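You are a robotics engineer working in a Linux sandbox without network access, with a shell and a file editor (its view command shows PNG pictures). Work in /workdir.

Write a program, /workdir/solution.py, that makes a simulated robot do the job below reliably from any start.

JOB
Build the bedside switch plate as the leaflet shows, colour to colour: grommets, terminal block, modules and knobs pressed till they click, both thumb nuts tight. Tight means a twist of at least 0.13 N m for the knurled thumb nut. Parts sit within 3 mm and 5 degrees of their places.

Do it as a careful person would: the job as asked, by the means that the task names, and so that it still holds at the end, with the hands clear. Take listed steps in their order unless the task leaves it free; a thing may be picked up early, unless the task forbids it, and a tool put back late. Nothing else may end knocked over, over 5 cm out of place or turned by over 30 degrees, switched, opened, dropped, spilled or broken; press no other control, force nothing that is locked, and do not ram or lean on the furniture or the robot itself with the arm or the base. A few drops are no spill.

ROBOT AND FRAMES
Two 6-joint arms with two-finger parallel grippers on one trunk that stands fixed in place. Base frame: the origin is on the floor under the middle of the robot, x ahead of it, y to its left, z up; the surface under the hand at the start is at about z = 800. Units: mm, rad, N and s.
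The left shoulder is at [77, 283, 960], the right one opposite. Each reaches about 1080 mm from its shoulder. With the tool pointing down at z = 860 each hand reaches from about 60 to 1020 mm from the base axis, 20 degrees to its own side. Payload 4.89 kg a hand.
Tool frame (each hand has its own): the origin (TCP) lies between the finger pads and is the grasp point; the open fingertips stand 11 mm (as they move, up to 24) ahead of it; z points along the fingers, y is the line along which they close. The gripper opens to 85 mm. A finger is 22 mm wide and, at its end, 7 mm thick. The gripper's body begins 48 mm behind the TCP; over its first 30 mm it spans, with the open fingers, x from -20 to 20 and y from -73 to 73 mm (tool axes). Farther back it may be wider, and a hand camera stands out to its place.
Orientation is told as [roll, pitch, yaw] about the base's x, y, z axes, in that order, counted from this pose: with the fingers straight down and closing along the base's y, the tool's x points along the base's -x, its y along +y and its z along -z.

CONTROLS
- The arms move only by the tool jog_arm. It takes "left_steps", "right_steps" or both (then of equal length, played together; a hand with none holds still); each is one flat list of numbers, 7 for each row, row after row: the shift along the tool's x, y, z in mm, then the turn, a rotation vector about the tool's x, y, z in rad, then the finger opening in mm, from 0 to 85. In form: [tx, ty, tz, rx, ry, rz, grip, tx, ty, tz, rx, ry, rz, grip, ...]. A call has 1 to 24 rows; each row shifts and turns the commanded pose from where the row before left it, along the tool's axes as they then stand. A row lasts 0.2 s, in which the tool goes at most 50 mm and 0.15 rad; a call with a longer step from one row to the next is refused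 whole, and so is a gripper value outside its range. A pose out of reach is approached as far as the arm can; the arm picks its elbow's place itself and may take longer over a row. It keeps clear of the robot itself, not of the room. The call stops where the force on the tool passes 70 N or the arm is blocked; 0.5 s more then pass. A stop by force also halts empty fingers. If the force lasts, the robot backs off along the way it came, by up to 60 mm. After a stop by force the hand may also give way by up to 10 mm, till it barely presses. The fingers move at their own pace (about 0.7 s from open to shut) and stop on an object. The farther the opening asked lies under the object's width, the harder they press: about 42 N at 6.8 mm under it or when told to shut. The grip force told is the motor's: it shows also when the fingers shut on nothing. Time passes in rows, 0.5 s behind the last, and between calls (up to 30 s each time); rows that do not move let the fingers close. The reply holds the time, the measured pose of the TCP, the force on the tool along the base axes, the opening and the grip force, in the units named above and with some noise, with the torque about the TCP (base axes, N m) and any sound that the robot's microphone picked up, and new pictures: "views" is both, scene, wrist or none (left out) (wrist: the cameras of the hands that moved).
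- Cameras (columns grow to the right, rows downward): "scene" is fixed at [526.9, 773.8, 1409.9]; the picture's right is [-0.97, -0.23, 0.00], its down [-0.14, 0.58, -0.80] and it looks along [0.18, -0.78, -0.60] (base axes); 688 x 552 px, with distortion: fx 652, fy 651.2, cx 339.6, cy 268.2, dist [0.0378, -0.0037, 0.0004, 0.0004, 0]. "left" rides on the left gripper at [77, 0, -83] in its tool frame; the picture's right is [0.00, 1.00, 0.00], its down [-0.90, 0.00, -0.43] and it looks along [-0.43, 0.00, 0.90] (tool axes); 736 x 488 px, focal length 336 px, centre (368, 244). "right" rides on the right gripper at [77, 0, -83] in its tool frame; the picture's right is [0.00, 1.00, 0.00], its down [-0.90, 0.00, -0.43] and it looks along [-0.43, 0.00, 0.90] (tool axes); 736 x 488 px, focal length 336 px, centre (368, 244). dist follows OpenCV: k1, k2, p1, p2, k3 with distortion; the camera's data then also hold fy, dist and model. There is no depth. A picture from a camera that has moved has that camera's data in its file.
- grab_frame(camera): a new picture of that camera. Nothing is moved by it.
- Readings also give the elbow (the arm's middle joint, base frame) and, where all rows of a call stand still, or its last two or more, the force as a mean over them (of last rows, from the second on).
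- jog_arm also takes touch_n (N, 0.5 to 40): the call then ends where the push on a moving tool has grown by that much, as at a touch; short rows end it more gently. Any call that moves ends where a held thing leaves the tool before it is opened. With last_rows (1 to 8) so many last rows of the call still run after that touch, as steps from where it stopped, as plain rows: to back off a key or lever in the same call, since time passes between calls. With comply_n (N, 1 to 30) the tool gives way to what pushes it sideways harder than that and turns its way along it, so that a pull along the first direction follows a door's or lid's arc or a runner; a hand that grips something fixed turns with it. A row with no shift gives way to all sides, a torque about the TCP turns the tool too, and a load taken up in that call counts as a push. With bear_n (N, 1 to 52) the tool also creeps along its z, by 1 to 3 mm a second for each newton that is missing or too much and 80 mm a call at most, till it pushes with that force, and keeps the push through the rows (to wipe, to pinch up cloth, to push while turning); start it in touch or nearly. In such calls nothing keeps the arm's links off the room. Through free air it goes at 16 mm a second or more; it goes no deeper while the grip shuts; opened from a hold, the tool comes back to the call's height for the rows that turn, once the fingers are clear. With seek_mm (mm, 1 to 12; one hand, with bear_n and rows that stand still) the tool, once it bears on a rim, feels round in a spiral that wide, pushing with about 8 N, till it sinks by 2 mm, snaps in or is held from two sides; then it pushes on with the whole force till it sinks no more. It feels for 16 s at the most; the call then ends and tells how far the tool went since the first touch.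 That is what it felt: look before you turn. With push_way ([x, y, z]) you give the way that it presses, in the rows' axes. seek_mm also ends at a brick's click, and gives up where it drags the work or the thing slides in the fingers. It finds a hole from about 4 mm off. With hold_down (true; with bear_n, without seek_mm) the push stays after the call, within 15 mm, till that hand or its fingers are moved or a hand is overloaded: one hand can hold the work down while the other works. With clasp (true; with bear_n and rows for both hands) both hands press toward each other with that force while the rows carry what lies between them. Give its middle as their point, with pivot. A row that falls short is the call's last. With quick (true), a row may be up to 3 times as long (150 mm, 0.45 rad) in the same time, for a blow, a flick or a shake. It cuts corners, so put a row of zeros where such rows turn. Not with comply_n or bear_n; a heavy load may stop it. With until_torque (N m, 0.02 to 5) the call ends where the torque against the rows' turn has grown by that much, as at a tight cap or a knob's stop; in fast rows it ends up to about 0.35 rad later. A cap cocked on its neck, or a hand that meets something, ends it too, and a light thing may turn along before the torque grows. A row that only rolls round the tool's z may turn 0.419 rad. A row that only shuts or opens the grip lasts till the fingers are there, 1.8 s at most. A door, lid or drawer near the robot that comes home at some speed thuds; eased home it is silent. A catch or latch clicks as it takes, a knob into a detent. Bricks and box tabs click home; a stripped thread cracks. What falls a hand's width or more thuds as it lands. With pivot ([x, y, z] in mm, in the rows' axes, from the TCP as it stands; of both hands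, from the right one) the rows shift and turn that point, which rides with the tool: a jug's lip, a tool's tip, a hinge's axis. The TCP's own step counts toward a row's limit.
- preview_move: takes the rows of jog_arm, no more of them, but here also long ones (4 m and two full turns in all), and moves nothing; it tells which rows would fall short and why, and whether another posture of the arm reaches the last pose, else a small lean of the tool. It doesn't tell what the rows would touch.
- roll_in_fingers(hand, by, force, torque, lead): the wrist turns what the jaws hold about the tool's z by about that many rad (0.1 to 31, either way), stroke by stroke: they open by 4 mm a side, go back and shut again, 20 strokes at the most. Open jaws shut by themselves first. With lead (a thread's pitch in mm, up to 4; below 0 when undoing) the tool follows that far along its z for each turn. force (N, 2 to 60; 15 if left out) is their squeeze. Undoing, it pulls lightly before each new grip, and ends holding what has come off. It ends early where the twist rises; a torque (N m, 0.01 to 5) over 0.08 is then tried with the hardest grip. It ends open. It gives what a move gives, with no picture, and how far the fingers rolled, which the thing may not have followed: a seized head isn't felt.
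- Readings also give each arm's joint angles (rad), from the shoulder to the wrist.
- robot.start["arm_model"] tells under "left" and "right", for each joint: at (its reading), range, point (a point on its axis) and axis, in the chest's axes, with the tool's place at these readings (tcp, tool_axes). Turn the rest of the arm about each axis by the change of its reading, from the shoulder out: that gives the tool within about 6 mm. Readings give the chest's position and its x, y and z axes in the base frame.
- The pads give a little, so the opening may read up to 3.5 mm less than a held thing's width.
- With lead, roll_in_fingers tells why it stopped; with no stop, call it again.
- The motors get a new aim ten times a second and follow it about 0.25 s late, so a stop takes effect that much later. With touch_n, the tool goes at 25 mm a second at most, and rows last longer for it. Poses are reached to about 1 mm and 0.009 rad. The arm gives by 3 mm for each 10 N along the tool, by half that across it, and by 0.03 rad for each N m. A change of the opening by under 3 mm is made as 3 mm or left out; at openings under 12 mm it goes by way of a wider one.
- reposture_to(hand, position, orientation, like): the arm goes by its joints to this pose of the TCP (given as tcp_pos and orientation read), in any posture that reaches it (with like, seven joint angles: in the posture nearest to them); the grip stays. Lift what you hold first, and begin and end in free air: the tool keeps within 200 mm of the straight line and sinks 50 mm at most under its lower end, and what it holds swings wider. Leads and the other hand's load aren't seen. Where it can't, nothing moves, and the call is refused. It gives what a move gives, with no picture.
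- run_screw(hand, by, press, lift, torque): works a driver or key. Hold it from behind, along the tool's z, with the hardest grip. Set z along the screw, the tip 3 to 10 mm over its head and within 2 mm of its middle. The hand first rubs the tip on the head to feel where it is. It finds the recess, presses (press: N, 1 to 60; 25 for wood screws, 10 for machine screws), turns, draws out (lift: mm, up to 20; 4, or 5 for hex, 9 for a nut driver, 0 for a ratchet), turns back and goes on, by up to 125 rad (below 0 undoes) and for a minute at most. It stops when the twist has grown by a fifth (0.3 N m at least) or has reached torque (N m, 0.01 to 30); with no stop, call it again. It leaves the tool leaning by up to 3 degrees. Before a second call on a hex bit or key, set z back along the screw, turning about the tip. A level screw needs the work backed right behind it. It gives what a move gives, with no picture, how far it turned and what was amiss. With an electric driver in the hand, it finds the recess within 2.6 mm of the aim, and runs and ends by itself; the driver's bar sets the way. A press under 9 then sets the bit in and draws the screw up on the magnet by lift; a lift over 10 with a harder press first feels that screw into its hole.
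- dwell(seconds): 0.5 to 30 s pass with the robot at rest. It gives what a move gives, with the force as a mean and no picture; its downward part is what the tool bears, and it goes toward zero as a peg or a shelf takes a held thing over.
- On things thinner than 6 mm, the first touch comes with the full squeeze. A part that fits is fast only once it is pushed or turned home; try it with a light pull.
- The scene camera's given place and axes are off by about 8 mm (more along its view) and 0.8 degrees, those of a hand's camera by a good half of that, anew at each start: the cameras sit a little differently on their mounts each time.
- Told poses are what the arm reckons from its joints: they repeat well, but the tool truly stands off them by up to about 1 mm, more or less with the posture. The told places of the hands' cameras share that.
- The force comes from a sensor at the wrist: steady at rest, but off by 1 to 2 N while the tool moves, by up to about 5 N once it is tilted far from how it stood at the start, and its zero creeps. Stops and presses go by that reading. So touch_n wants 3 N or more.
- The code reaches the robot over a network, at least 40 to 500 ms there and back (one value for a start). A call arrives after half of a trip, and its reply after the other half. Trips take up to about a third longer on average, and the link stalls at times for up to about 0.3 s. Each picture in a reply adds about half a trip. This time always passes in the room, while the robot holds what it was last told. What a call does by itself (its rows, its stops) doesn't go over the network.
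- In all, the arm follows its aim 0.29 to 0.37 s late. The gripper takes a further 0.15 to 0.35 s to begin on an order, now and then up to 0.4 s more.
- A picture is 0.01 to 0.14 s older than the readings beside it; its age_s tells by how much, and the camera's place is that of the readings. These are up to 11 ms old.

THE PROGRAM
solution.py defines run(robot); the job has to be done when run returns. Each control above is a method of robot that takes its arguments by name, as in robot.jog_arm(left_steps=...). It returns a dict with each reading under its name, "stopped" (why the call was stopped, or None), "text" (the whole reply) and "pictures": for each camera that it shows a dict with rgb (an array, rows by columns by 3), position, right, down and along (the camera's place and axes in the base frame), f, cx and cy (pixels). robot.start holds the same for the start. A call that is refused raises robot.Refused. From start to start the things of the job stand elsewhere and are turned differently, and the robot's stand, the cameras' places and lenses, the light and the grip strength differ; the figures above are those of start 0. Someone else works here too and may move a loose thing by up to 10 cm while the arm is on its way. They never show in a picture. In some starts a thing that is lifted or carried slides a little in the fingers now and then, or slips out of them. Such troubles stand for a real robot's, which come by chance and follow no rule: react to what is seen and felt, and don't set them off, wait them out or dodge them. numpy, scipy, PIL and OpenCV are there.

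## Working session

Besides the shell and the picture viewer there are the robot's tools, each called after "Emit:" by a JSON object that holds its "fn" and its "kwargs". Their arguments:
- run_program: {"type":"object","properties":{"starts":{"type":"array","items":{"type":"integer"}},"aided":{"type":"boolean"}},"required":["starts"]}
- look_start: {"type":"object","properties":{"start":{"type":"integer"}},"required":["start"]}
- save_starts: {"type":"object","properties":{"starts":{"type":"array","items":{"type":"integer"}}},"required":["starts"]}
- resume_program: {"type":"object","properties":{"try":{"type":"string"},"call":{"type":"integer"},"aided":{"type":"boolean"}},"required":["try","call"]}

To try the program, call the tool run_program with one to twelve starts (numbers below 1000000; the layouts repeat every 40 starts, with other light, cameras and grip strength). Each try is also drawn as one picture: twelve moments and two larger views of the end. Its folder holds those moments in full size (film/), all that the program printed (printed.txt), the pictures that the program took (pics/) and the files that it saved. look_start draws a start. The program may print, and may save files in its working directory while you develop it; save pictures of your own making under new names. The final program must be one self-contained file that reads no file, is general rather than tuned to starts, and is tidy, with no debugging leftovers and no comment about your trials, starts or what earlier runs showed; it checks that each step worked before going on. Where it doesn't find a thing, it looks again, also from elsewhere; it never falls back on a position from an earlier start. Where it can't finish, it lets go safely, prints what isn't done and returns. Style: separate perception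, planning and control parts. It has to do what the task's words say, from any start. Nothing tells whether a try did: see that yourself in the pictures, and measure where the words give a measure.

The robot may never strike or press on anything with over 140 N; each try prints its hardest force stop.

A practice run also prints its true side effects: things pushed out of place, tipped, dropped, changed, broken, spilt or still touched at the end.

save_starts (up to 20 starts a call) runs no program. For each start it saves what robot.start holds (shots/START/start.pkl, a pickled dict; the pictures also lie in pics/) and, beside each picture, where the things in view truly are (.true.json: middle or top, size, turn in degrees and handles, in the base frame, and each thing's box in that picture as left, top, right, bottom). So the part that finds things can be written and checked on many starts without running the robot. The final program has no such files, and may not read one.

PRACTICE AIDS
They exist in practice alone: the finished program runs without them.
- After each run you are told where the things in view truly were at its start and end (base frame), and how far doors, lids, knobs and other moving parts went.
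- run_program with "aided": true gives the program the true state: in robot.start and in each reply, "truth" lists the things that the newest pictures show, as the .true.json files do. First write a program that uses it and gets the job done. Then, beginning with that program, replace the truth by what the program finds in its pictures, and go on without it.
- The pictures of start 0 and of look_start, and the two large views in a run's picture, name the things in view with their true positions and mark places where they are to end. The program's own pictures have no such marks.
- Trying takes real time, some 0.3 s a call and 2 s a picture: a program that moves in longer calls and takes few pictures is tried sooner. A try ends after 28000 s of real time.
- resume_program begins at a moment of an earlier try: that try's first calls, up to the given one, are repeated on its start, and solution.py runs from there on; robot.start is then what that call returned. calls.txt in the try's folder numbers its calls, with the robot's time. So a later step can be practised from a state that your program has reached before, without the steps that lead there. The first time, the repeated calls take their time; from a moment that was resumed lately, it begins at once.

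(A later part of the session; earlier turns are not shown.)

```bash
cd /workdir && cat src/35_scene.py
```

```text
def support(shape, pose, views, others):
    """The share of the shape's visible edges that the views show where the pose puts them."""
    traces = [Trace(view, shape, pose, others) for view in views]
    shown = np.hstack([trace.support()[trace.distinct()] for trace in traces])
    return float(shown.sum() / max(len(shown), 15))


def spot_box(view):
    """The back box's rough pose from its blue stripe, and how well its edges bear that out."""
    _, red, blue = cv2.split(view.shades())
    grid = np.stack(np.meshgrid(np.arange(400, 1150, 2.0), np.arange(-450, 450, 2.0), [BOX_HEIGHT + BASE]), -1)[:, :, 0]
    blueness = view.read(np.clip(blue - red, -0.2, 0.6), view.project(grid))
    stripes = cv2.blur(blueness, (6, 96)) - cv2.blur(blueness, (22, 124))
    peaks = stripes == ndimage.maximum_filter(stripes, 31)
    found = []
    for place in grid[peaks][np.argsort(-stripes[peaks])[:3]]:
        guess = Pose(None, place - STRIPE.middles[0])
        pose = fit(BACK_BOX, guess, belief((15, 15, 8), (0.02, 0.02, 0.04)), [view], Solids(), (4, 3, 2), search=25)
        ray = pose.p - view.camera.p
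        level = pose.p + ray * (BOX_HEIGHT - pose.p[2]) / ray[2]
        found.append((support(BACK_BOX, pose, [view], Solids()), Pose(axes_from(UP, pose.R[:, 0]), level)))
    return max(found, key=lambda pair: pair[0])


def calibrate(mount, views, guess):
    """Solves for a camera's mount and colour cast and the box's pose. Returns the last and its support."""
    found = []
    for depth in (-9, 0, 9):
        pose, mount.error = guess, Pose(None, UP * depth)
        for search in (40, 8):
            pose = fit(BACK_BOX, guess, belief((12, 12, 1), (0.003, 0.003, 0.03)), views, Solids(), (4, 4, 3, 2),
                       search, mount, pose)
        found.append((support(BACK_BOX, pose, views, Solids()), pose, mount.error))
    share, pose, mount.error = max(found, key=lambda trial: trial[0])
    grey = pose.place(list(itertools.product(range(-115, 135, 8), range(-345, 345, 8), [BOARD])))
    mount.cast = np.zeros(2)
    mount.cast = np.median(np.vstack([
        view.read(view.shades(), view.project(grey[view.shows(grey, BACK_BOX.solids.grown(12).at(pose))])[None])[0]
        for view in views]), 0)[1:]
    return share, pose


def track(shape, expected, tight, loose, views, others):
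    """A shape's pose and support: as expected within the tight belief, unless it clearly lies elsewhere."""
    kept = fit(shape, expected, tight, views, others, (4, 3, 2, 2))
    moved = fit(shape, expected, loose, views, others, (7, 5, 3, 2), search=16)
    kept_share, moved_share = (support(shape, pose, views, others) for pose in (kept, moved))
    return (moved, moved_share) if moved_share > kept_share + 0.08 else (kept, kept_share)


def in_hand(shape, expected, view, others):
    """A held part's pose: as it was taken, unless it has clearly sunk or swung between the fingers."""
    axes, pivot = view.tool.R, view.tool.place(UP * 15) - expected.place(shape.middle)
    return track(shape, expected, belief((0.5, 0.2, 0.08), (0.002, 0.004, 0.002), axes, pivot),
                 belief((0.08, 0.2, 3), (0.002, 0.002 * shape.radius, 0.002), axes, pivot), [view], others)[0]


class Patch:
    """A view's evidence for a colour (-1 to 1), on a grid that faces the camera through a point."""

    def __init__(self, view, evidence, centre, radius, cell):
        self.cell, self.distance = cell, norm(centre - view.camera.p)
        self.frame = Pose(axes_from(centre - view.camera.p, view.camera.R[:, 0]), centre)
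        self.half = math.ceil(radius / cell)
        steps = np.arange(-self.half, self.half + 1) * cell
        points = self.frame.place(np.stack([*np.meshgrid(steps, steps), np.zeros((len(steps),) * 2)], -1))
        pixels = view.project(points)
        self.values = view.read(evidence, pixels) * ((pixels > 0) & (pixels < view.size)).all(2)

    def cells(self, points):
        local = self.frame.local(points)
        return local[..., :2] * (self.distance / self.cell) / (self.distance + local[..., 2:])

    def silhouettes(self, hulls):
        """One image for each pose; hulls holds, for each solid, its corners in all the poses."""
        images = np.zeros((len(hulls[0]), *self.values.shape), np.float32)
        for corners in hulls:
            for image, pixels in zip(images, self.cells(corners) + self.half + 0.5):
                fill_hull(image, pixels, 1)
        return images

    def cover(self, hulls, places):
        """The evidence that each pose's silhouette covers when it is shifted to each place."""
        size = (fft.next_fast_len(2 * self.half + 1, True),) * 2
        sums = fft.irfft2(fft.rfft2(self.silhouettes(hulls), size).conj() * fft.rfft2(self.values, size), size)
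        columns, rows = np.round(self.cells(places)).astype(int).T % size[0]
        return sums[:, rows, columns] * self.cell ** 2


@functools.lru_cache(maxsize=None)
def attitudes(kind):
    """Sets of axes to try for a loose part: one for each face to rest on, and some in which it leans."""
    groups = [[up] for up in kind.faces()]
    if kind.long:
        groups += [[turn(EY * roll) @ turn(EX * pitch) @ UP for roll in rolls for pitch in (0, 0.25, 0.5)]
                   for rolls in ((-0.3, 0, 0.3), (-0.6, 0.6), (-0.95, 0.95))]
    else:
        for polars in np.radians([(22.5, 45, 67.5), (112.5, 135, 157.5)]):
            counts = [1 if kind.round else 2 * round(3.5 * math.sin(polar)) for polar in polars]
            groups.append([turn(UP * math.pi * i / count) @ turn(EY * polar) @ UP
                           for polar, count in zip(polars, counts) for i in range(count)])
        if not kind.round:
            groups.append([turn(UP * math.pi * i / 8) @ EX for i in (1, 2, 3, 5, 6, 7)])
    step = 0.085 if kind.long else min(0.3, 5 / kind.shape.radius)

    def headings(up):
        whole = 2 * math.pi if abs(up[2]) < 1 or kind.keyed else step if kind.round else math.pi
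        level = axes_from(up, vec(0.6, 0.8, 0.01)).T
        return [turn(UP * yaw) @ level for yaw in np.linspace(0, whole, math.ceil(whole / step), endpoint=False)]

    return [np.array([R for up in ups for R in headings(up)]) for ups in groups]


class Sighting:
    """A loose part where it was last seen."""

    def __init__(self, kind, pose, score=0.0, edges=0.0, fill=0.0):
        self.kind, self.pose, self.score, self.edges, self.fill = kind, pose, score, edges, fill

    @property
    def middle(self):
        return self.pose.place(self.kind.shape.middle)

    @property
    def sure(self):
        return self.edges > 0.25 and self.score > 0.58 and (self.fill > 0.35 or self.kind.long and self.score > 0.8)

    def solids(self):
        return self.kind.shape.solids.at(self.pose)

    def bounds(self):
        corners = self.pose.place(self.kind.corners)
        return span(*zip(corners.min(0), corners.max(0)))


def darkness(view, pose):
    """On a log scale, how much darker the view is at the pose's origin than all round it."""
    spokes = np.array([turn(UP * math.pi * i / 6) @ EX for i in range(12)])
    inner, outer = view.read(view.rgb, view.project(pose.place([1.2 * spokes, 6.3 * spokes]))).max(2) + 6.0
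    return math.log(np.percentile(outer, 20) / np.median(inner))


def best_of(sightings):
    return max(sightings, key=lambda sighting: sighting.score, default=None)


def evidence(views, colour, explained):
    """For each view's pixels, from -1 to 1, whether they have the colour; 0 where these solids explain them."""
    return {view: view.paint(view.colours[colour] / np.float32(127.5) - 1, explained.grown(1.5) + view.gripper, 0)
            for view in views}


class Finder:
    """Looks for one kind of part in some views, passing over the colour that known solids explain."""

    def __init__(self, scene, kind, views, explained):
        self.scene, self.kind, self.views = scene, kind, views
        self.others = scene.solids()
        self.evidence = evidence(views, kind.colour, explained)
        self.marks = [evidence(views, colour, scene.coloured(colour)) for colour in kind.marks if kind.long]

    def density(self, images, points):
        """For a grid of points, the share of their surroundings that has the colour in these images."""
        total, seen = np.zeros(points.shape[:2]), np.full(points.shape[:2], 0.01)
        for view, image in images.items():
            pixels = view.project(points)
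            value = view.read(image, pixels) * ((pixels > 0) & (pixels < view.size)).all(2)
            total += np.maximum(value, 0)
            seen += value != 0
        return ndimage.gaussian_filter(total / np.maximum(seen, 1), 0.4 * self.kind.shape.radius / self.scene.CELL)

    def likely_places(self):
        """Places over the ground that have the colours in most of the views, the best first."""
        points = self.scene.ground + UP * min(11, self.kind.shape.high[2])
        density = self.density(self.evidence, points)
        if self.marks:
            density += 0.25 * np.tanh(50 * np.min([self.density(images, points) for images in self.marks], 0))
        highest = ndimage.maximum_filter(density, int(self.kind.shape.radius / self.scene.CELL) | 1)
        peaks = (density == highest) & (density > 0.15)
        return points[peaks][np.argsort(-density[peaks])]

    def best_views(self, place):
        around = place + 0.6 * self.kind.shape.radius * vec(EX, -EX, EY, -EY, UP * 0.1)
        ranked = sorted(((view.shows(around, self.others).mean(), view) for view in self.views),
                        key=lambda pair: norm(pair[1].camera.p - place) / (pair[0] + 0.01) ** 2)
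        return [view for share, view in ranked[:3] if share > 0.5]

    def scan(self, place, views):
        """For each way to lie, the unlike poses near a place whose silhouettes best cover the colour."""
        kind, middle = self.kind, self.kind.shape.middle
        cell, stray = (3.5, 55) if kind.long else (1.3, 12)
        steps = np.arange(-stray, stray + 0.1, max(cell, 1.5))
        places = place + vec(*itertools.product(steps, steps, np.arange(-6, 13, 3)))
        heights = (places[:, 2] - self.scene.fixed().top(places)).astype(np.float32)
        layers = [(kind.body, self.evidence)]
        if self.marks:
            marked = {view: 10 * sum(images[view].clip(0) for images in self.marks) for view in views}
            layers.append((joined(kind.marks.values()), marked))
        layers = [(solids, [Patch(view, images[view], place, kind.shape.radius + stray, cell) for view in views])
                  for solids, images in layers]
        kept = []
        for group in attitudes(kind):
            found = []
            for turns in np.array_split(group, math.ceil(len(group) / 40)):
                resting = -((kind.corners - middle) @ turns[:, 2].T).min(0).astype(np.float32)
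                cover = -0.15 * kind.shape.radius * np.minimum(np.abs(heights - resting[:, None]), 6)
                for solids, patches in layers:
                    hulls = [(corners - middle) @ turns.transpose(0, 2, 1) + place for corners in solids.corners()]
                    cover += sum(patch.cover(hulls, places) for patch in patches)
                found += [(row.max(), Pose(R, places[row.argmax()] - R @ middle)) for R, row in zip(turns, cover)]
            unlike = []
            for cover, pose in sorted(found, key=lambda pair: -pair[0]):
                if len(unlike) < 4 - kind.long and all(kind.alike(pose.R, other.R) > 0.55 for _, other in unlike):
                    unlike.append((cover, pose))
            kept += unlike
        best = max(cover for cover, _ in kept)
        return [pose for cover, pose in kept if cover > best - (0.2 if kind.long else 0.4) * abs(best)]

    def mark_agreement(self, pose, views):
        """How well the views show the part's marks and its hole on the ends that should have them."""
        kind, votes = self.kind, []
        others = self.others + kind.shape.solids.at(pose)
        for view in views:
            facing = float(unit(view.camera.p - pose.p) @ pose.z)
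            for colour, solids in kind.marks.items() if facing > 0.3 else ():
                points = pose.place(solids.middles)
                pixels = view.project(points[view.shows(points, others)])
                votes += list(view.read(view.colours[colour], pixels[None])[0] / 127.5 - 1)
            if kind.hole and abs(facing) > 0.35:
                ends = kind.hole - vec(0, 1.3, 2.6) if facing > 0 else vec(0, 1.3, 2.6)
                hollow = max(darkness(view, pose.shifted(pose.z * end)) for end in ends)
                hollow = ramp(hollow, 0.12, 0.45)
                votes.append(facing ** 2 * (-3 * hollow if facing > 0 else 4 * hollow - 3))
        return float(np.sum(votes) / max(len(votes), 2))

    def judged(self, pose, views, bonus):
        kind, fills, spills = self.kind, [], []
        for view in views:
            patch = Patch(view, self.evidence[view], pose.place(kind.shape.middle), 1.1 * kind.shape.radius + 5, 1.0)
            inside = patch.silhouettes([corners[None] for corners in kind.body.at(pose).corners()])[0] > 0
            rim = ndimage.binary_dilation(inside, iterations=4) & ~inside
            fills.append(patch.values[inside])
            spills.append(patch.values[rim])
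        fill, spill = (np.maximum(values, 0).sum() / max(np.count_nonzero(values), 0.5 * len(values), 1)
                       for values in map(np.hstack, (fills, spills)))
        edges = support(kind.shape, pose, views, self.others)
        score = edges + 0.5 * (fill - spill) + 0.1 * self.mark_agreement(pose, views) + bonus
        buried = np.mean(self.scene.fixture().distance(pose.place(kind.corners)) < -4)
        score += 0.05 * (pose.z[2] > 0.95) - 2 * buried
        return Sighting(kind, pose, score, edges, fill)

    def refined(self, pose, views):
        """The better of a free fit from this pose and one that rests flat."""
        shape = self.kind.shape
        reaches = (6, 4, 3, 2) if self.kind.long else (4, 3, 2)
        free = fit(shape, pose, belief(4, 0.3), views, self.others, reaches)
        found = [self.judged(free, views, 0)]
        flat = self.scene.settled(self.kind, free)
        if self.kind.alike(flat.R, free.R) < 0.45 and abs(flat.place(shape.middle)[2] - found[0].middle[2]) < 7:
            flat = fit(shape, flat, belief((4, 4, 0.5), (0.004, 0.004, 0.3)), views, self.others, (3, 2, 2))
            found.append(self.judged(flat, views, 0.04))
        return best_of(found)

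    def readings(self, place, guesses=()):
        """Readings of what lies at a place: the likeliest poses, refined, and the best of them turned round."""
        views, shape = self.best_views(place), self.kind.shape
        if not views:
            return []
        rough = [fit(shape, pose, belief(3, 0.1), views, self.others, (4, 3), search=3)
                 for pose in self.scan(place, views)]
        rough.sort(key=lambda pose: -self.judged(pose, views, 0).score)
        found = [self.refined(pose, views) for pose in [*rough[:4], *guesses]]
        score = 0.4
        while found and best_of(found).score > score + 0.05:
            best = best_of(found)
            score = best.score
            for axis in best.pose.R.T[:1 if self.kind.round else 3]:
                found.append(self.refined(best.pose.turned(axis * math.pi, best.middle), views))
        return found


class Scene:
    """What is known of the work place: the board, the box, the parts in it and the loose ones."""

    CELL = 3.0

    def __init__(self, box):
        self.box, self.board = box, box
        self.fitted, self.loose = [], []
        self.ground = None

    def built(self, without=None):
        return joined(kind.shape.solids.at(self.box @ Pose(None, seat))
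                      for kind, seat in self.fitted if kind is not without)

    def fixture(self):
        return BACK_BOX.solids.at(self.box) + (WORK_BOARD.solids + CLEATS + TABLE_TOP).at(self.board)

    def fixed(self):
        return self.fixture() + self.built()

    def holder(self, kind, views, hiding):
        """Follows the box, which may have slid, in these views; returns the frame of this kind's seats."""
        box, _ = track(BACK_BOX, self.box, belief((1, 1, 0.3), (0.002, 0.002, 0.006)),
                       belief((8, 8, 2), (0.01, 0.01, 0.03)), views, self.built() + hiding)
        level = Pose(axes_from(self.box.z, box.R[:, 0]), (*box.p[:2], self.box.p[2]))
        self.box, self.board = level, level @ self.box.inverse() @ self.board
        if not kind.host:
            return box
        seat = Pose(None, dict(self.fitted)[kind.host])
        others = BACK_BOX.solids.at(box) + self.built(kind.host) + hiding
        host = fit(kind.host.shape, box @ seat, belief((1, 1, 0.2), (0.001, 0.001, 0.01)), views, others, (4, 3, 2))
        return host @ seat.inverse()

    def seated(self, kind, seat, views):
        """The part in or just over its place as these views show it, in the box's frame; or None."""
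        shape = kind.shape
        box = self.holder(kind, views, shape.solids.at(self.box @ Pose(None, seat)).grown(2))
        self.survey(views)
        finder = Finder(self, kind, views, Solids())

        def in_place(sighting):
            pose = box.inverse() @ sighting.pose
            x, y, z = pose.p - seat
            return math.hypot(x, y) < 2.8 and -2 < z < kind.entry + 2 and kind.alike(pose.R, np.eye(3)) < 0.25

        weight = belief((1, 1, 2), (0.03, 0.03, 0.02))
        found = finder.readings(box.place(seat + shape.middle + UP * kind.rest))
        for height in np.arange(0, kind.entry + 1, 3):
            pose = fit(shape, box @ Pose(None, seat + UP * height), weight, views, finder.others)
            found.append(finder.judged(pose, views, 0))
        best = max(filter(in_place, found), key=lambda sighting: sighting.edges, default=None)
        if not best or best.edges < (0.55 if kind.long else 0.45 if kind.clicks else 0.35) or best.fill < 0.4:
            return None
        if any(other.edges > best.edges + 0.1 and other.score > best.score for other in found):
            return None
        return Sighting(kind, box.inverse() @ best.pose, best.score, best.edges, best.fill)

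    def nearest(self, kind, place):
        found = [sighting for sighting in self.loose if sighting.kind is kind]
        return min(found, key=lambda sighting: norm(sighting.middle - place), default=None)

    def solids(self):
        return self.fixed() + joined(sighting.solids() for sighting in self.loose)

    def settled(self, kind, pose):
        """The nearest pose in which a part rests flat on the ground under it."""
        R = turn_onto(pose.R @ kind.nearest_face(pose.R[2]), UP) @ pose.R
        middle = pose.place(kind.shape.middle)
        middle[2] = self.fixed().top(middle[None])[0] - ((kind.corners - kind.shape.middle) @ R[2]).min()
        return Pose(R, middle - R @ kind.shape.middle)

    def over_box(self, point, margin=0):
        return (np.abs(self.box.local(point)[:2]) < BACK_BOX.high[:2] + margin).all()

    def coloured(self, colour, strictly=False):
        """The known things that have this colour and, unless strictly, those that may show it in places."""
        own = {"blue": STRIPE, "white": STEEL + CLEATS, "black": STEEL, "brass": BACK_BOX.solids + CLEATS}
        solids = Solids() if strictly else own.get(colour, Solids()).at(self.box)
        things = [(kind, self.box @ Pose(None, seat)) for kind, seat in self.fitted]
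        for kind, pose in things + [(sighting.kind, sighting.pose) for sighting in self.loose]:
            in_places = ((kind.long and colour == "black") or (kind is FRAME and colour != "brass")
                         or (kind is BLOCK and colour == "brass"))
            if colour == kind.colour or (in_places and not strictly):
                solids += kind.shape.solids.at(pose)
        return solids

    def missing(self):
        """The kinds of which a part is neither fitted nor seen, the large ones first."""
        kinds = [kind for kind, _ in LEAFLET]
        for kind in [kind for kind, _ in self.fitted] + [sighting.kind for sighting in self.loose]:
            kinds.remove(kind)
        return sorted(kinds, key=lambda kind: -kind.shape.radius)

    def survey(self, views):
        """Maps the ground on which parts may lie, and sorts the views' colours."""
        grid = np.meshgrid(np.arange(-400, 156, self.CELL), np.arange(-500, 480, self.CELL), [0])
        self.ground = self.board.place(np.stack(grid, -1)[:, :, 0])
        self.ground[..., 2] = self.fixed().top(self.ground)
        for view in views:
            if view.colours is None:
                view.sort_colours(BACK_BOX.solids.at(self.box).grown(3) + CLEATS.at(self.board))

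    def update(self, views, doubted=None, on_box=None):
        """Checks the loose parts that these views show, and looks in them for the missing ones.

        One of the kind on_box is looked for in and on the box as well.
        """
        self.survey(views)
        for sighting in list(self.loose):
            self.loose.remove(sighting)
            kind = sighting.kind
            finder = Finder(self, kind, views, self.coloured(kind.colour, self.over_box(sighting.middle, 15)))
            showing = finder.best_views(sighting.middle)
            if sighting is doubted:
                sighting = best_of(finder.readings(sighting.middle, [sighting.pose]))
            elif len(showing) > 1:
                sighting = finder.refined(sighting.pose, showing)
            if sighting and sighting.sure:
                self.loose.append(sighting)
        for kind in self.missing():
            finder = Finder(self, kind, views, self.coloured(kind.colour))
            found = [sighting for place in finder.likely_places()[:5] for sighting in finder.readings(place)]
            best = best_of(found + (self.readings_on_box(kind, views) if kind is on_box else []))
            if best and best.sure:
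                self.loose.append(best)

    def readings_on_box(self, kind, views):
        finder = Finder(self, kind, views, self.coloured(kind.colour, strictly=True))
        if kind.long:
            places = self.box.place(list(itertools.product([0], (-70, 0, 70), (12, 31, 50))))
        else:
            places = [place for place in finder.likely_places() if self.over_box(place)][:5]
        return [sighting for place in places for sighting in finder.readings(place)]
```

```bash
cd /workdir && sed -n 1,270p src/40_planning.py
```

```text
# ======================================================================================
# Planning
# ======================================================================================

def kept_out(y, steps):
    return joined(span((x, 900), y, (TABLE, TABLE + height)) for x, height in steps)


# Room left, in the board's frame, to the leaflet and the press beyond it and the tools at its ends.
FAR_SIDE = (kept_out((-230, 900), ((168, 22), (176, 45), (186, 75), (200, 110), (220, 170), (250, 300)))
            + kept_out((-395, -250), ((159, 30), (187, 75), (200, 330))) + kept_out((-900, -230), [(215, 330)]))
BOARD_ENDS = (kept_out((382, 900), ((-10, 212), (60, 236))) + kept_out((450, 900), [(-900, 100)])
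              + kept_out((-900, -520), [(-900, 180)]))
OVER_PARTS, OVER_BOX = BOARD + 52, 72       # carried things stay above these heights of the box's frame
HOVER = 36                                  # the hand's last look at a part is from this far over its grip
HEADINGS = [turn(UP * math.pi * i / 4) @ EX for i in range(8)]
MOST_LEAN = math.radians(61)


def leanings(angles):
    """Tool directions: straight down, and leaning to all sides by these angles."""
    return [-UP] + [turn(heading * angle) @ -UP for angle in angles for heading in HEADINGS]


def tool_axes(direction, yaw):
    return turn_onto(-UP, direction) @ turn(UP * yaw) @ TOOL_DOWN


LOOKING_AXES = np.array([tool_axes(direction, yaw) for direction in leanings((0.25, 0.5))
                         for yaw in np.arange(12) * math.pi / 6])


@functools.lru_cache(maxsize=None)
def hand_points(opening):
    """Points that cover the hand, in the tool frame, and the room that each of them needs."""
    solids = gripper_solids(opening)
    points, room = [CAMERA.p - 8 * CAMERA.z], [36]
    meshes = [(4, 0), (6, 0), (8, 0), (15, 2)] * 2 + [(25, 3), (20, 5), (17, 4)]
    for middle, half, (spacing, margin) in zip(solids.middles, solids.halves, meshes):
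        grid = vec(*itertools.product(*(np.linspace(-1, 1, math.ceil(2 * size / spacing) + 1) for size in half)))
        skin = grid[np.abs(grid).max(1) == 1]
        points += list(middle + skin * half)
        room += [margin] * len(skin)
    return np.array(points), np.array(room, float)


def leading_edge(axes):
    """From the middle of the shut fingertips to where they first meet level ground."""
    half, thick = FINGER[0][:2]
    corners = vec(*itertools.product((half, -half), (thick, -thick), [0])) @ axes.T
    return corners[corners[:, 2] < corners[:, 2].min() + 1.2].mean(0)


def arched(values):
    """The lowest concave sequence that is nowhere under the values."""
    values = np.array(values, float)
    for _ in range(len(values) ** 2):
        values[1:-1] = np.maximum(values[1:-1], (values[:-2] + values[2:]) / 2)
    return values


class Kinematics:
    """An arm's reach and the room that it takes, with the elbow up."""

    def __init__(self, model, chest):
        points = np.array(model["point"]) + chest
        across, along = vec(*model["axis"][1]), vec(*model["tool_axes"][2])
        self.hub = points[0]
        self.upper = norm(np.cross(points[3] - points[1], across))
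        self.fore = norm(np.cross(points[4] - points[3], across))
        self.offset = (points[5] - self.hub) @ across
        self.link = abs((points[6] - points[5]) @ vec(*model["axis"][5]))
        self.hand = (model["tcp"] + chest - points[5]) @ along
        self.roll_limit = model["range"][6][1] - 0.12
        self.side = np.sign(self.hub[1])
        self.park = Pose(TOOL_DOWN, (380, 480 * self.side, 1130))

    def wrist(self, p, z):
        """The wrist's centre, the normal of the arm's plane, and the axis of the wrist's middle joint."""
        centre = p - self.hand * z
        x, y = (centre - self.hub)[:2]
        pan = math.atan2(y, x) - math.asin(min(1, max(-1, self.offset / math.hypot(x, y))))
        across = vec(-math.sin(pan), math.cos(pan), 0)
        return centre, across, unit(np.cross(z, across))

    def roll(self, tool):
        axis = self.wrist(tool.p, tool.z)[2]
        return math.atan2(-np.cross(axis, tool.R[:, 0]) @ tool.z, -axis @ tool.R[:, 0])

    def slack(self, tool):
        """How much farther the arm could stretch."""
        centre, across, axis = self.wrist(tool.p, tool.z)
        return self.upper + self.fore - norm(centre - self.link * axis - self.offset * across - self.hub)

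    def reaches(self, tool, grace=0):
        before_trunk = (tool.p - self.hand * tool.z)[0] > 330 - grace
        return before_trunk and self.slack(tool) > 4 - grace and abs(self.roll(tool)) < self.roll_limit + 0.02 * grace

    def covering(self, tool, opening):
        """Points that cover the hand, the wrist and the forearm, and the room that each needs."""
        centre, across, axis = self.wrist(tool.p, tool.z)
        knuckle = centre - self.link * axis
        chord = knuckle - self.offset * across - self.hub
        along = min(self.upper, (self.upper ** 2 - self.fore ** 2 + chord @ chord) / (2 * norm(chord)))
        elbow = along * unit(chord) + math.sqrt(self.upper ** 2 - along ** 2) * unit(np.cross(chord, across))
        links = [(tool.p - 150 * tool.z, centre - 20 * tool.z), (centre, knuckle),
                 (knuckle, self.hub + chord), (self.hub + chord, self.hub + elbow)]
        arm = np.vstack([np.linspace(a, b, 5) for a, b in links])
        points, room = hand_points(round(opening))
        return np.vstack([tool.place(points), arm]), np.hstack([room, np.repeat([52, 60, 85, 85], 5)])

    def path(self, a, b):
        """Poses on the straight way from a to b; the wrist rolls the way that its range allows."""
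        first, last = self.roll(a), self.roll(b)
        lean = unit(np.cross(a.z, b.z)) * angle_between(a.z, b.z)
        count = max(1, math.ceil(max(norm(b.p - a.p) / 22, (norm(lean) + abs(last - first)) / 0.11)))
        poses = []
        for share in np.linspace(0, 1, count + 1):
            p, z = a.p + (b.p - a.p) * share, turn(lean * share) @ a.z
            poses.append(Pose(turn(z * (first + (last - first) * share)) @ axes_from(z, -self.wrist(p, z)[2]), p))
        return poses


def closings(kind, up):
    """The directions, in the part's frame, along which the fingers can close on it, with its width."""
    if kind.round:
        level = unit(np.cross(UP, up + 1e-3 * EY))
        axes = [turn(UP * math.pi * i / 8) @ level for i in range(8)] if abs(up[2]) > 0.85 else [level, UP]
    else:
        axes = [EX, EY, UP]
    half = kind.waist.halves[0]
    widths = [kind.shape.high[2] if axis is UP else 2 * (half[0] if kind.round else half @ axis) for axis in axes]
    if kind.web and up[2] > 0.99:
        axes, widths = axes + [EY], widths + [WEB]
    return [(axis * side, width) for axis, width in zip(axes, widths) for side in SIDES
            if width < 70 and abs(axis @ up) < 0.8]


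def grip_axes(kind, up, faces, most_lean):
    """Tool axes, in the part's frame, that lean little enough both now and with one of the faces up.

    Each comes with the part's width between the fingers, that face, and the two leans.
    """
    for (closing, width), pitch in itertools.product(closings(kind, up), np.radians(np.arange(-82.5, 83, 7.5))):
        approach = turn(closing * pitch) @ unit(closing * (closing @ up) - up)
        for face in faces(closing):
            leans = angle_between(approach, -up), angle_between(approach, -face)
            if leans[0] < MOST_LEAN and leans[1] < most_lean and abs(face @ closing) < 0.1:
                yield np.column_stack([np.cross(closing, approach), closing, approach]), width, face, leans


def best_hold(kind, axes, width, floors):
    """The grip with these tool axes that lays the most pad on the part, and a measure of that.

    Each floor is a direction of the part and the height along it that the fingers stay above.
    """
    across, closing, approach = axes.T
    waist = kind.web if width == WEB else kind.waist
    if closing[2]:
        middle, half = kind.shape.middle, vec(3, 3, 0)
    else:
        middle, half = waist.middles[0], np.minimum(waist.halves[0], 12) * (UP if kind.round else 1 - abs(closing))
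    aside, deep = (grid.reshape(-1, 1) for grid in np.meshgrid(np.arange(-12, 13, 0.5), np.arange(-6, 14, 0.5)))

    def covered(points):
        return ramp(np.abs(points @ across - aside), 12, 9) * ramp(deep - points @ approach, -1.5, 2)

    contact = vec(*itertools.product(*(np.linspace(-size, size, 7 if size else 1) for size in 0.86 * half)))
    merit = covered(contact).mean(1) + 0.003 * (deep - np.abs(aside))[:, 0]
    if width == WEB:
        rims = vec(*((side * (waist.halves[0, 0] + x), 0, half[2]) for x in range(-1, 20, 2) for side in SIDES))
        merit[covered(rims).max(1) > 0] = 0
    tips = middle + aside * across + deep * approach
    for up, floor in floors:
        merit[tips @ up - 11 * abs(across @ up) - (width / 2 + 14) * abs(closing @ up) < floor] = 0
    return Pose(axes, tips[merit.argmax()] - approach * tip_length(width)), merit.max() * (0.6 if closing[2] else 1)


def grips(kind, up, faces, most_lean, sinkings):
    """Grips on a part, each with its cost, the face that it leaves free to be turned up, and the width.

    faces gives those directions of the part for a closing direction; sinkings are heights over
    its lowest point that the fingers may then keep to.
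    """
    for axes, width, face, (lean, last_lean) in grip_axes(kind, up, faces, most_lean):
        if kind.long:
            shifts = [(EY * y, 0.008 * abs(y)) for y in (0, 28, -28, 50, -50, 62, -62)[:3 if width == WEB else 7]]
        else:
            shifts = [(axes[:, 0] * x, 0.25 * abs(x)) for x in (0, 4, -4, 7, -7)[:5 if lean < 0.3 else 1]]
        for sunk, higher in itertools.product(sinkings, (0, 3, 7, 14)):
            floors = [(up, min(2, kind.sunk + 1.3 * (lean > 0.7)) + higher), (face, sunk)]
            grip, hold = best_hold(kind, axes, width, [(way, min(kind.corners @ way) + over) for way, over in floors])
            cost = (lean ** 2 + 1.5 * last_lean ** 2 + 0.5 * (lean + last_lean) + 0.8 * (width == WEB)
                    - 2 * min(hold, 0.65) - 0.1 * hold + 2 * (hold < 0.3) + 0.3 * (sunk < 0))
            if hold > (0.13 if kind.long else 0.18):
                yield from ((cost + extra, grip.shifted(shift), face, width) for shift, extra in shifts)


class Carry:
    """A planned carry: the arm, the tool's pose in the part's frame, and the part's goal."""

    def __init__(self, arm, sighting, grip, face, width, opening):
        self.arm, self.sighting, self.kind, self.grip = arm, sighting, sighting.kind, grip
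        self.face = face                        # the part's direction that is to end up
        self.width, self.opening = width, opening
        self.goal, self.final = None, False
        self.overturned = None                  # where the part lies once it is laid down from standing on its end

    @property
    def away(self):
        """The way from which the hand comes to the part."""
        closing = self.sighting.pose.R @ self.grip.R[:, 1]
        return unit(UP - closing * closing[2])

    def laid(self, heading):
        """The part's axes when that face of it is up and the fingers close along the heading."""
        return axes_from(UP, heading) @ axes_from(self.face, self.grip.R[:, 1]).T

    def swing(self, tool):
        """Tool poses that lay the part down from standing on its end, while it pivots between the fingers."""
        corners = tool.place(self.grip.local(self.kind.corners))
        hinge = corners[np.argsort(corners[:, 2])[:2]].mean(0)
        pivot = tool.place(UP * (tip_length(self.width) - 5))
        axis = unit(np.cross(UP, pivot - hinge))
        tools = (tool.turned(-1.5 * axis * angle, pivot).turned(axis * angle, hinge) for angle in np.arange(0, 1.5, 0.04))
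        hand = hand_points(round(self.width))[0]
        return list(itertools.takewhile(lambda tool: tool.place(hand)[:, 2].min() > hinge[2] + 4, tools))


class Planner:
    """Finds poses and ways that the arms reach and that keep clear of what is in the scene."""

    def __init__(self, scene, kinematics):
        self.scene, self.kinematics = scene, kinematics
        self.failed = []                        # tool poses in which a grip went wrong
        self.slides = []                        # from where and by what shift parts were to be slid
        self.taken = Solids()                   # clearings in which something unseen was felt

    def obstacles(self, arm, without=None):
        """All that an arm has to keep clear of, the other arm in its park too."""
        side = -self.kinematics[arm].side
        parked = span((-200, 520), (370 * side, 600 * side), (1085, 1500))
        loose = joined(sighting.solids() for sighting in self.scene.loose if sighting is not without)
        return self.scene.fixed() + loose + (FAR_SIDE + BOARD_ENDS).at(self.scene.board) + parked

    def free(self, arm, tools, openings, obstacles, margin):
        """Whether the arm reaches all these poses and keeps the margin there at all these openings."""
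        kinematics = self.kinematics[arm]
        if not all(kinematics.reaches(tool, max(0, -margin)) for tool in tools):
            return False
        for tool, opening in itertools.product(tools, openings):
            points, room = kinematics.covering(tool, opening)
            close = np.linalg.norm(points - tool.p, axis=1) + room < 110
            for chosen, solids in ((close, obstacles.near(tool.p, 115 + margin)), (~close, obstacles)):
                if (solids.distance(points[chosen]) - room[chosen]).min() < margin:
                    return False
        corners = np.vstack(obstacles.corners())
        return all(gripper_solids(round(opening)).distance(tool.local(corners)).min() >= margin
                   for tool, opening in itertools.product(tools, openings))

    def route(self, arm, start, goal, openings, load):
        """Poses from over the start to over the goal; load holds a held part's corners in the tool frame."""
        kinematics, scene = self.kinematics[arm], self.scene
        below = (slab(3000, 3000, (TABLE, OVER_PARTS)) + slab(110, 210, (TABLE, OVER_BOX))).at(scene.box)
        below += BOARD_ENDS.at(scene.board) + joined(sighting.bounds() for sighting in scene.loose).grown(6)
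        far_side = FAR_SIDE.at(scene.board)

        def cover(tool):
```

```bash
cd /workdir && sed -n 271,520p src/40_planning.py; cat src/50_control.py
```

```text
            points, rooms = zip(*(kinematics.covering(tool, opening) for opening in openings))
            return np.vstack([*points, tool.place(load)]), np.hstack([*rooms, np.zeros(len(load))])

        def lift(tool):
            points, room = cover(tool)
            return max(0, (below.top(points) + room - points[:, 2]).max())

        def pull(tool):
            for back in range(0, 200, 4):
                points, room = cover(tool.shifted(-EX * back))
                if kinematics.slack(tool.shifted(-EX * back)) > 3 and (far_side.distance(points) - room).min() > 0:
                    break
            return back

        tools = kinematics.path(start, goal)
        for need, way in ((lift, UP), (pull, -EX), (lift, UP)):
            tools = [tool.shifted(way * amount) for tool, amount in zip(tools, arched([need(tool) for tool in tools]))]
        return tools

    def viewpoints(self, arm, now, target, distance, count, slant=0.6, apart=0.75, axis=None):
        """Tool poses that show the target from different sides, along the axis if one is given."""
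        kinematics, obstacles, fixed = self.kinematics[arm], self.obstacles(arm), self.scene.fixed()
        tools = [Pose(R, target - R @ CAMERA.place(UP * distance)) for R in LOOKING_AXES]
        sights = -LOOKING_AXES @ CAMERA.z
        rolls = vec(*map(kinematics.roll, tools))
        costs = 0.3 * np.arccos(-LOOKING_AXES[:, 2, 2]) + 3 * np.maximum(np.arccos(sights[:, 2]) - slant, 0)
        if axis is not None:
            costs -= 2 * np.abs(sights @ axis)
        around = target + 6 * vec(EX, -EX, EY, -EY, UP)
        chosen = []
        for _ in range(count):
            for index in np.argsort(costs + 0.07 * np.abs(rolls - kinematics.roll(now))):
                tool = tools[index]
                if fixed.hide(around, tool.place(CAMERA.p)).sum() < 2 and self.free(arm, [tool], [85], obstacles, 12):
                    break
            else:
                break
            now = tool
            chosen.append(tool)
            unlike = np.arccos(np.clip(sights @ sights[index], -1, 1)) + 0.15 * np.abs(rolls - rolls[index])
            costs = costs + 2 * np.maximum(apart - unlike, 0)
        return chosen

    def approach(self, point, opening, arm, without=None):
        """The arm and the most upright tool pose that bring the fingertips down to a point."""
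        obstacles = {name: self.obstacles(name, without) for name in self.kinematics}
        for direction in leanings((0.07, 0.14, 0.25, 0.4, 0.55)):
            for name, yaw in itertools.product(sorted(obstacles, key=lambda name: name != arm), (1, -1, 0, 2)):
                R = tool_axes(direction, yaw * math.pi / 2)
                tool = Pose(R, point - direction * tip_length(opening) - (0 if opening else 0.8 * leading_edge(R)))
                if self.free(name, [tool, tool.shifted(UP * 15)], [opening], obstacles[name], 0.3):
                    return name, tool
        return None, None

    def slide(self, sighting, arm):
        """For a part that cannot be taken: an arm, a tool pose on its top, and a shift that frees it."""
        outline, middle = sighting.pose.place(sighting.kind.shape.points), sighting.middle
        top = outline[outline[:, 2] > outline[:, 2].max() - 1.5].mean(0)
        name, tool = self.approach(top + UP * 3, 0, arm, sighting)
        if not name:
            return None
        obstacles, ground = self.obstacles(name, sighting), self.scene.fixed()
        beside = obstacles.over(outline[:, 2].min() + 3).near(middle, 200)
        least = min(beside.distance(outline).min(), 3) - 1
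        on_edge = sighting.kind.long and abs(sighting.pose.z[2]) < 0.3
        in_vain = [unit(shift) for start, shift in self.slides if norm(start - middle) < 8]
        shifts = []
        for heading in (turn(UP * math.pi * i / 8) @ EX for i in range(16)):
            handicap = 30 * sum(heading @ other > 0.75 for other in in_vain) + 40 * on_edge * (heading @ sighting.pose.z)
            for shift in np.outer(np.arange(10, 90, 10), heading):
                room = beside.distance(outline + shift).min()
                drop = np.ptp(ground.top(middle + vec(0 * shift, shift, shift + 12 * heading)))
                if room < least or drop > 2 or not self.free(name, [tool.shifted(shift)], [0], obstacles, 0.3):
                    break
                upright = Pose(TOOL_DOWN, middle + shift + UP * 50)
                slack = max(kinematics.slack(upright) for kinematics in self.kinematics.values())
                shifts.append((min(room, 30) + 2 * min(slack, 20) - 0.05 * norm(shift) - handicap, shift))
        return (name, tool, max(shifts, key=lambda pair: pair[0])[1]) if shifts else None

    def failures_like(self, tool):
        return sum(norm(tool.p - other.p) < 25 and (np.abs((tool.R * other.R).sum(0)) > 0.93).all()
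                   for other in self.failed)

    def takings(self, sighting, faces, most_lean, sinkings, arm, suits=bool):
        """The carries that begin with a free grip on the part, the best first; arm is the one preferred."""
        pose, options = sighting.pose, {}
        for cost, grip, face, width in grips(sighting.kind, pose.R[2], faces, most_lean, sinkings):
            tool = pose @ grip
            failures = self.failures_like(tool)
            for name, kinematics in self.kinematics.items():
                slack, roll = kinematics.slack(tool), abs(kinematics.roll(tool))
                if failures < 2 and slack > 0 and roll < kinematics.roll_limit:
                    total = cost + failures + 0.15 * (name != arm) + 0.02 * roll + 0.002 * max(0, 60 - slack)
                    options[total] = Carry(name, sighting, grip, face, width, width + 16)
                    options[total + 0.6] = Carry(name, sighting, grip, face, width, width + 7)
        obstacles, given = {name: self.obstacles(name, sighting) for name in self.kinematics}, set()
        for carry in map(options.get, sorted(options)):
            way = (carry.arm, *carry.face, *carry.grip.R.flat)
            if way not in given and suits(carry):
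                tools = [(pose @ carry.grip).shifted(carry.away * height) for height in (0, 12, HOVER)]
                margin = 0.1 * (carry.opening - carry.width) - 0.2
                if self.free(carry.arm, tools, [carry.opening, carry.width], obstacles[carry.arm], margin):
                    given.add(way)
                    yield carry

    def seats(self, carry, goal, margin):
        """Whether the part, held as it is, can be brought down to this seat and let go."""
        top = self.scene.box.p[2] + OVER_BOX - goal.p[2]
        tools = [(goal @ carry.grip).shifted(UP * height) for height in (top, top / 2, 0)]
        return self.kinematics[carry.arm].reaches(tools[0], max(0, -margin)) and self.free(
            carry.arm, tools, [carry.width + 5, carry.width], self.obstacles(carry.arm, carry.sighting), margin)

    def insertion(self, sighting, seat, arm, most_lean):
        """A carry straight to the seat."""
        kind, box = sighting.kind, self.scene.box

        def finds_seat(carry):
            now = sighting.pose @ carry.grip
            goals = [Pose(carry.laid(box.R @ heading), box.place(seat)) for heading in HEADINGS[::2]]
            goals.sort(key=lambda goal: 4 * abs((goal @ carry.grip).R[1, 1]) + now.angle_to(goal @ carry.grip))
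            goals = (goal for goal in goals if kind.alike(goal.R, box.R) < 0.1 and self.seats(carry, goal, 0.3))
            carry.goal, carry.final = next(goals, None), True
            return carry.goal

        return next(self.takings(sighting, lambda closing: [UP], most_lean, [kind.sunk], arm, finds_seat), None)

    def needed_lean(self, kind, seat):
        """The least lean of the tool with which an arm reaches over the seat."""
        over = self.scene.box.place(seat * (1, 1, 0)) + UP * (OVER_BOX + kind.sunk + 6)
        for lean, side in itertools.product(np.radians(np.arange(0, 31, 7.5)), SIDES):
            R = turn(EX * side * lean) @ tool_axes(-UP, math.pi / 2)
            if any(kinematics.slack(Pose(R, over - 23 * R[:, 2])) > 4 for kinematics in self.kinematics.values()):
                break
        return lean

    def clearings(self, sighting):
        """Level places with room round them for the part, a long one lying along y, the handiest first."""
        scene = self.scene
        radius, ends = (35, (-60, 0, 60)) if sighting.kind.long else (sighting.kind.shape.radius, [0])
        places = scene.board.place(list(itertools.product((-215, -85, -45, 0, 45), range(-300, 301, 30), [0])))
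        fixed = scene.fixed()
        places[:, 2] = fixed.top(places)
        rims = np.hstack([fixed.top(places[:, None] + EY * end + (radius + 15) * np.array(HEADINGS)) for end in ends])
        things = joined(other.solids() for other in scene.loose if other is not sighting)
        things += self.taken + BACK_BOX.solids.at(scene.box)
        room = np.min([things.distance(places + (0, end, 8)) for end in ends], 0) - radius
        costs = (np.linalg.norm(places - sighting.middle, axis=1) + np.linalg.norm(places - scene.box.p, axis=1)
                 + 3 * np.maximum(places[:, 0] - 720, 0) + 4 * np.maximum(60 - room, 0)
                 + 150 * (places[:, 2] < scene.board.p[2] + BOARD - 5))
        good = (room > 22) & (np.abs(rims - places[:, 2:]).max(1) < 2) & (places[:, 2] < scene.board.p[2] + BOARD + 5)
        chosen = []
        for place in places[good][np.argsort(costs[good])]:
            if len(chosen) < 8 and all(norm(place - other) > 70 for other in chosen):
                chosen.append(place)
        return chosen

    def layings(self, carry):
        """Poses, in one clearing after another, in which the held part or a fingertip meets the ground."""
        kind, now = carry.kind, carry.sighting.pose
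        obstacles = self.obstacles(carry.arm, carry.sighting)
        fingers = carry.grip.place(hand_points(round(carry.width))[0])
        lowest = min((kind.corners @ carry.face).min(), (fingers @ carry.face).min() - 1)
        turns = [R for R in map(carry.laid, HEADINGS) if not kind.long or abs(R[0, 1]) < 0.1]
        turns.sort(key=lambda R: now.angle_to(Pose(R)))
        for place in self.clearings(carry.sighting):
            goals = (Pose(R, place - R @ kind.shape.middle * (1, 1, 0) - UP * lowest) for R in turns)
            yield (goal for goal in goals if self.free(
                carry.arm, [(goal @ carry.grip).shifted(UP * height) for height in (2, 50)], [carry.width + 16], obstacles, 2))

    def staging(self, sighting, faces, arm, then):
        """A carry to a clearing with one of these faces up, from where `then` finds a way on."""
        trials = ((carry, goal) for carry in itertools.islice(self.takings(sighting, faces, MOST_LEAN, (2, -2), arm), 10)
                  for goals in self.layings(carry) for goal in itertools.islice(goals, 4))
        for carry, goal in itertools.islice(trials, 20):
            if self.supposing(sighting, self.scene.settled(sighting.kind, goal), then):
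                carry.goal = goal
                return carry
        return None

    def overturning(self, sighting, arm, then):
        """For a long part that lies face down: a carry that stands it on its end, a little past the upright."""
        kind, places = sighting.kind, self.clearings(sighting)
        faces = [turn(EX * side * math.radians(105)) @ -UP for side in SIDES]

        def by_the_end(carry):
            return carry.grip.place(UP * 20)[1] * np.sign(carry.face[1]) > 47

        for carry in itertools.islice(self.takings(sighting, lambda closing: faces, MOST_LEAN, [0], arm, by_the_end), 10):
            obstacles = self.obstacles(carry.arm, sighting)
            for place, heading in itertools.product(places, (EX, -EX)):
                R = carry.laid(heading)
                flat = Pose(turn_onto(R[:, 2], UP) @ R, place)
                hinge = EY * kind.shape.high[1] * -np.sign(carry.face[1])
                goal = Pose(R, flat.place(hinge) - R @ hinge)
                tools = [(goal @ carry.grip).shifted(UP * 45), *carry.swing(goal @ carry.grip)[::-6]]
                if self.free(carry.arm, tools, [carry.width + 16], obstacles, 2) and self.supposing(sighting, flat, then):
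                    carry.goal, carry.overturned = goal, flat
                    return carry
        return None

    def supposing(self, sighting, pose, plan):
        """What the plan would find if the part lay in this pose."""
        actual, sighting.pose = sighting.pose, pose
        found = plan(sighting)
        sighting.pose = actual
        return found

    def plan(self, sighting, seat, arm):
        """The next carry on a part's way to its seat: there, or to stand it up, or to lay it handier."""
        kind = sighting.kind
        most_lean = self.needed_lean(kind, seat) + 0.15

        def insert(part):
            return self.insertion(part, seat, arm, most_lean)

        def stand_up(part):
            return self.staging(part, lambda closing: [UP], arm, insert)

        def overturn(part):
            return self.overturning(part, arm, insert)

        def sides(closing):
            return [] if closing[2] else [np.cross(closing, UP) * side for side in SIDES]

        carry = insert(sighting) or stand_up(sighting) or self.insertion(sighting, seat, arm, 0.55)
        resting = kind.nearest_face(sighting.pose.R[2])
        if carry or kind.long and abs(resting[2]) < 0.5:
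            return carry
        if kind.long and resting[2] < 0:
            return overturn(sighting) or self.staging(sighting, lambda closing: [resting], arm, overturn)
        if resting[2] < 0.5:
            carry = self.staging(sighting, sides, arm, stand_up)
        return carry or self.staging(sighting, lambda closing: [resting], arm, bool)


# ======================================================================================
# Control
# ======================================================================================

GIVE = 0.55     # mm by which the commanded pose leads the tool for each newton that it bears


class Trouble(Exception):
    """Something did not go as planned."""


class Arm:
    """Moves one arm and its gripper, and keeps their readings and the commanded pose (the aim)."""

    def __init__(self, robot, name):
        self.robot, self.name = robot, name
        self.mount = Mount()
        self.bias, self.clicks, self.held_width = np.zeros(3), 0, None
        self.note(robot.start)
        self.bias = robot.start["pictures"][name]["position"] - self.tool.place(CAMERA.p)
        self.note(robot.start)
        self.aim, self.opening = self.tool, min(85.0, self.width)
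        self.idle = self.force[2]               # the upward force as last read in free air

    def note(self, reply):
        axes = Rotation.from_euler("xyz", reply[self.name + "_orientation"]).as_matrix() @ TOOL_DOWN
        self.tool = Pose(axes, reply[self.name + "_tcp_pos"] + self.bias)
        self.width, self.force = reply[self.name + "_gripper_width"], vec(*reply[self.name + "_wrist_force"])
        self.clicks += "snap" in str(reply.get("heard")) or "click" in str(reply.get("heard"))
        return reply

    def play(self, rows, **options):
        """Plays rows, each a pose in the frame of the one before. Returns why they were stopped, if so."""
        steps = [float(value) for row in rows for value in (*row.p, *turn_vector(row.R), self.opening)]
        stopped = self.note(self.robot.jog_arm(**{self.name + "_steps": steps}, **options))["stopped"]
        end = functools.reduce(Pose.__matmul__, rows, self.aim)
        way = unit(end.p - self.aim.p)
        if stopped:
            end = end.shifted(way * (way @ (self.tool.p - end.p)))
        astray = norm(end.p - self.tool.p) > 2.5 or end.angle_to(self.tool) > 0.02
        self.aim = self.tool if astray else self.tool.toward(end, 1 - 0.3 * norm(way))
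        if self.held_width and (self.width < self.opening + 1.5 or "left the tool" in str(stopped)):
            self.held_width = None
            raise Trouble("the part slipped from the fingers")
        if self.held_width and abs(self.width - self.held_width) > 4:
            self.held_width = self.width
            raise Trouble("the part has twisted in the fingers")
        if stopped and not options:
            raise Trouble("the hand met something")
        return stopped

    def follow(self, poses, step=45, **options):
        """Leads the tool through the poses, step mm a row at most. Returns whether it was stopped."""
        poses = list(poses)
        while poses:
            rows, last = [], self.aim
            while poses and len(rows) < 24:
                if len(poses) > 1 and self.rows_between(last, poses[1], step) == 1:
                    if norm(np.cross(poses[0].p - last.p, unit(poses[1].p - last.p))) < 2:
                        poses.pop(0)
                count = self.rows_between(last, poses[0], step)
                pose = last.toward(poses[0], 1 / count) if count > 1 else poses.pop(0)
                rows.append(last.inverse() @ pose)
                last = pose
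            if self.play(rows, **options):
                return True
        return False

    @staticmethod
    def rows_between(a, b, step):
        return max(1, math.ceil(max(norm(b.p - a.p) / step, a.angle_to(b) / 0.14)))

    def feel(self, pose, step=2.5, force=4.5):
        """Goes slowly toward a pose. Returns whether it touched something first."""
        return self.follow([pose], step, touch_n=force)

    def settle(self, pose):
        """Feels its way to a pose near by till the readings agree with it. Returns whether it touched."""
        for _ in range(3):
            if self.feel(pose, 5, 6):
                return True
            if norm((pose.p - self.tool.p) * (1, 1, 0.5)) < 0.65 and pose.angle_to(self.tool) < 0.01:
                break
        return False

    def rise(self, height, step=20):
        self.follow([self.tool.shifted(UP * height)], step)

    def wriggle(self):
        self.play([Pose(turn(UP * angle)) for angle in (0.06, -0.12, 0.12, -0.12, 0.06)])

    def bear(self, force, shift=np.zeros(3), **options):
        """Presses straight down for a moment, or all through a level shift, and eases off again."""
        count, before = max(7, math.ceil(norm(shift) / 5)), self.force[2]
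        self.play([Pose(None, shift @ self.tool.R / count)] * count,
                  bear_n=force, push_way=[float(value) for value in -self.tool.R[2]], **options)
        self.aim = self.tool.shifted(-UP * GIVE * max(0, self.force[2] - before))
        self.rise(0)

    def set_fingers(self, opening):
        self.opening, self.held_width = float(np.clip(opening, 0, 85)), None
        self.play([Pose()])

    def take(self, width):
        """Shuts the fingers on something of this width. Returns whether they hold it."""
        self.set_fingers(width - 8)
        if -4 < self.width - width < 2.5:
            self.held_width = self.width
        return bool(self.held_width)

    def screw(self, angle, torque):
        """Turns a nut between the fingers down its thread. Returns whether it reached the torque."""
        reply = self.note(self.robot.roll_in_fingers(hand=self.name, by=angle, force=15, torque=torque, lead=1.0))
        self.aim, self.opening = self.tool, self.width
        return "torque" in str(reply["stopped"])

    def look(self):
        picture = self.robot.grab_frame(camera=self.name)["pictures"][self.name]
        return View(picture, self.mount, self.width)
```

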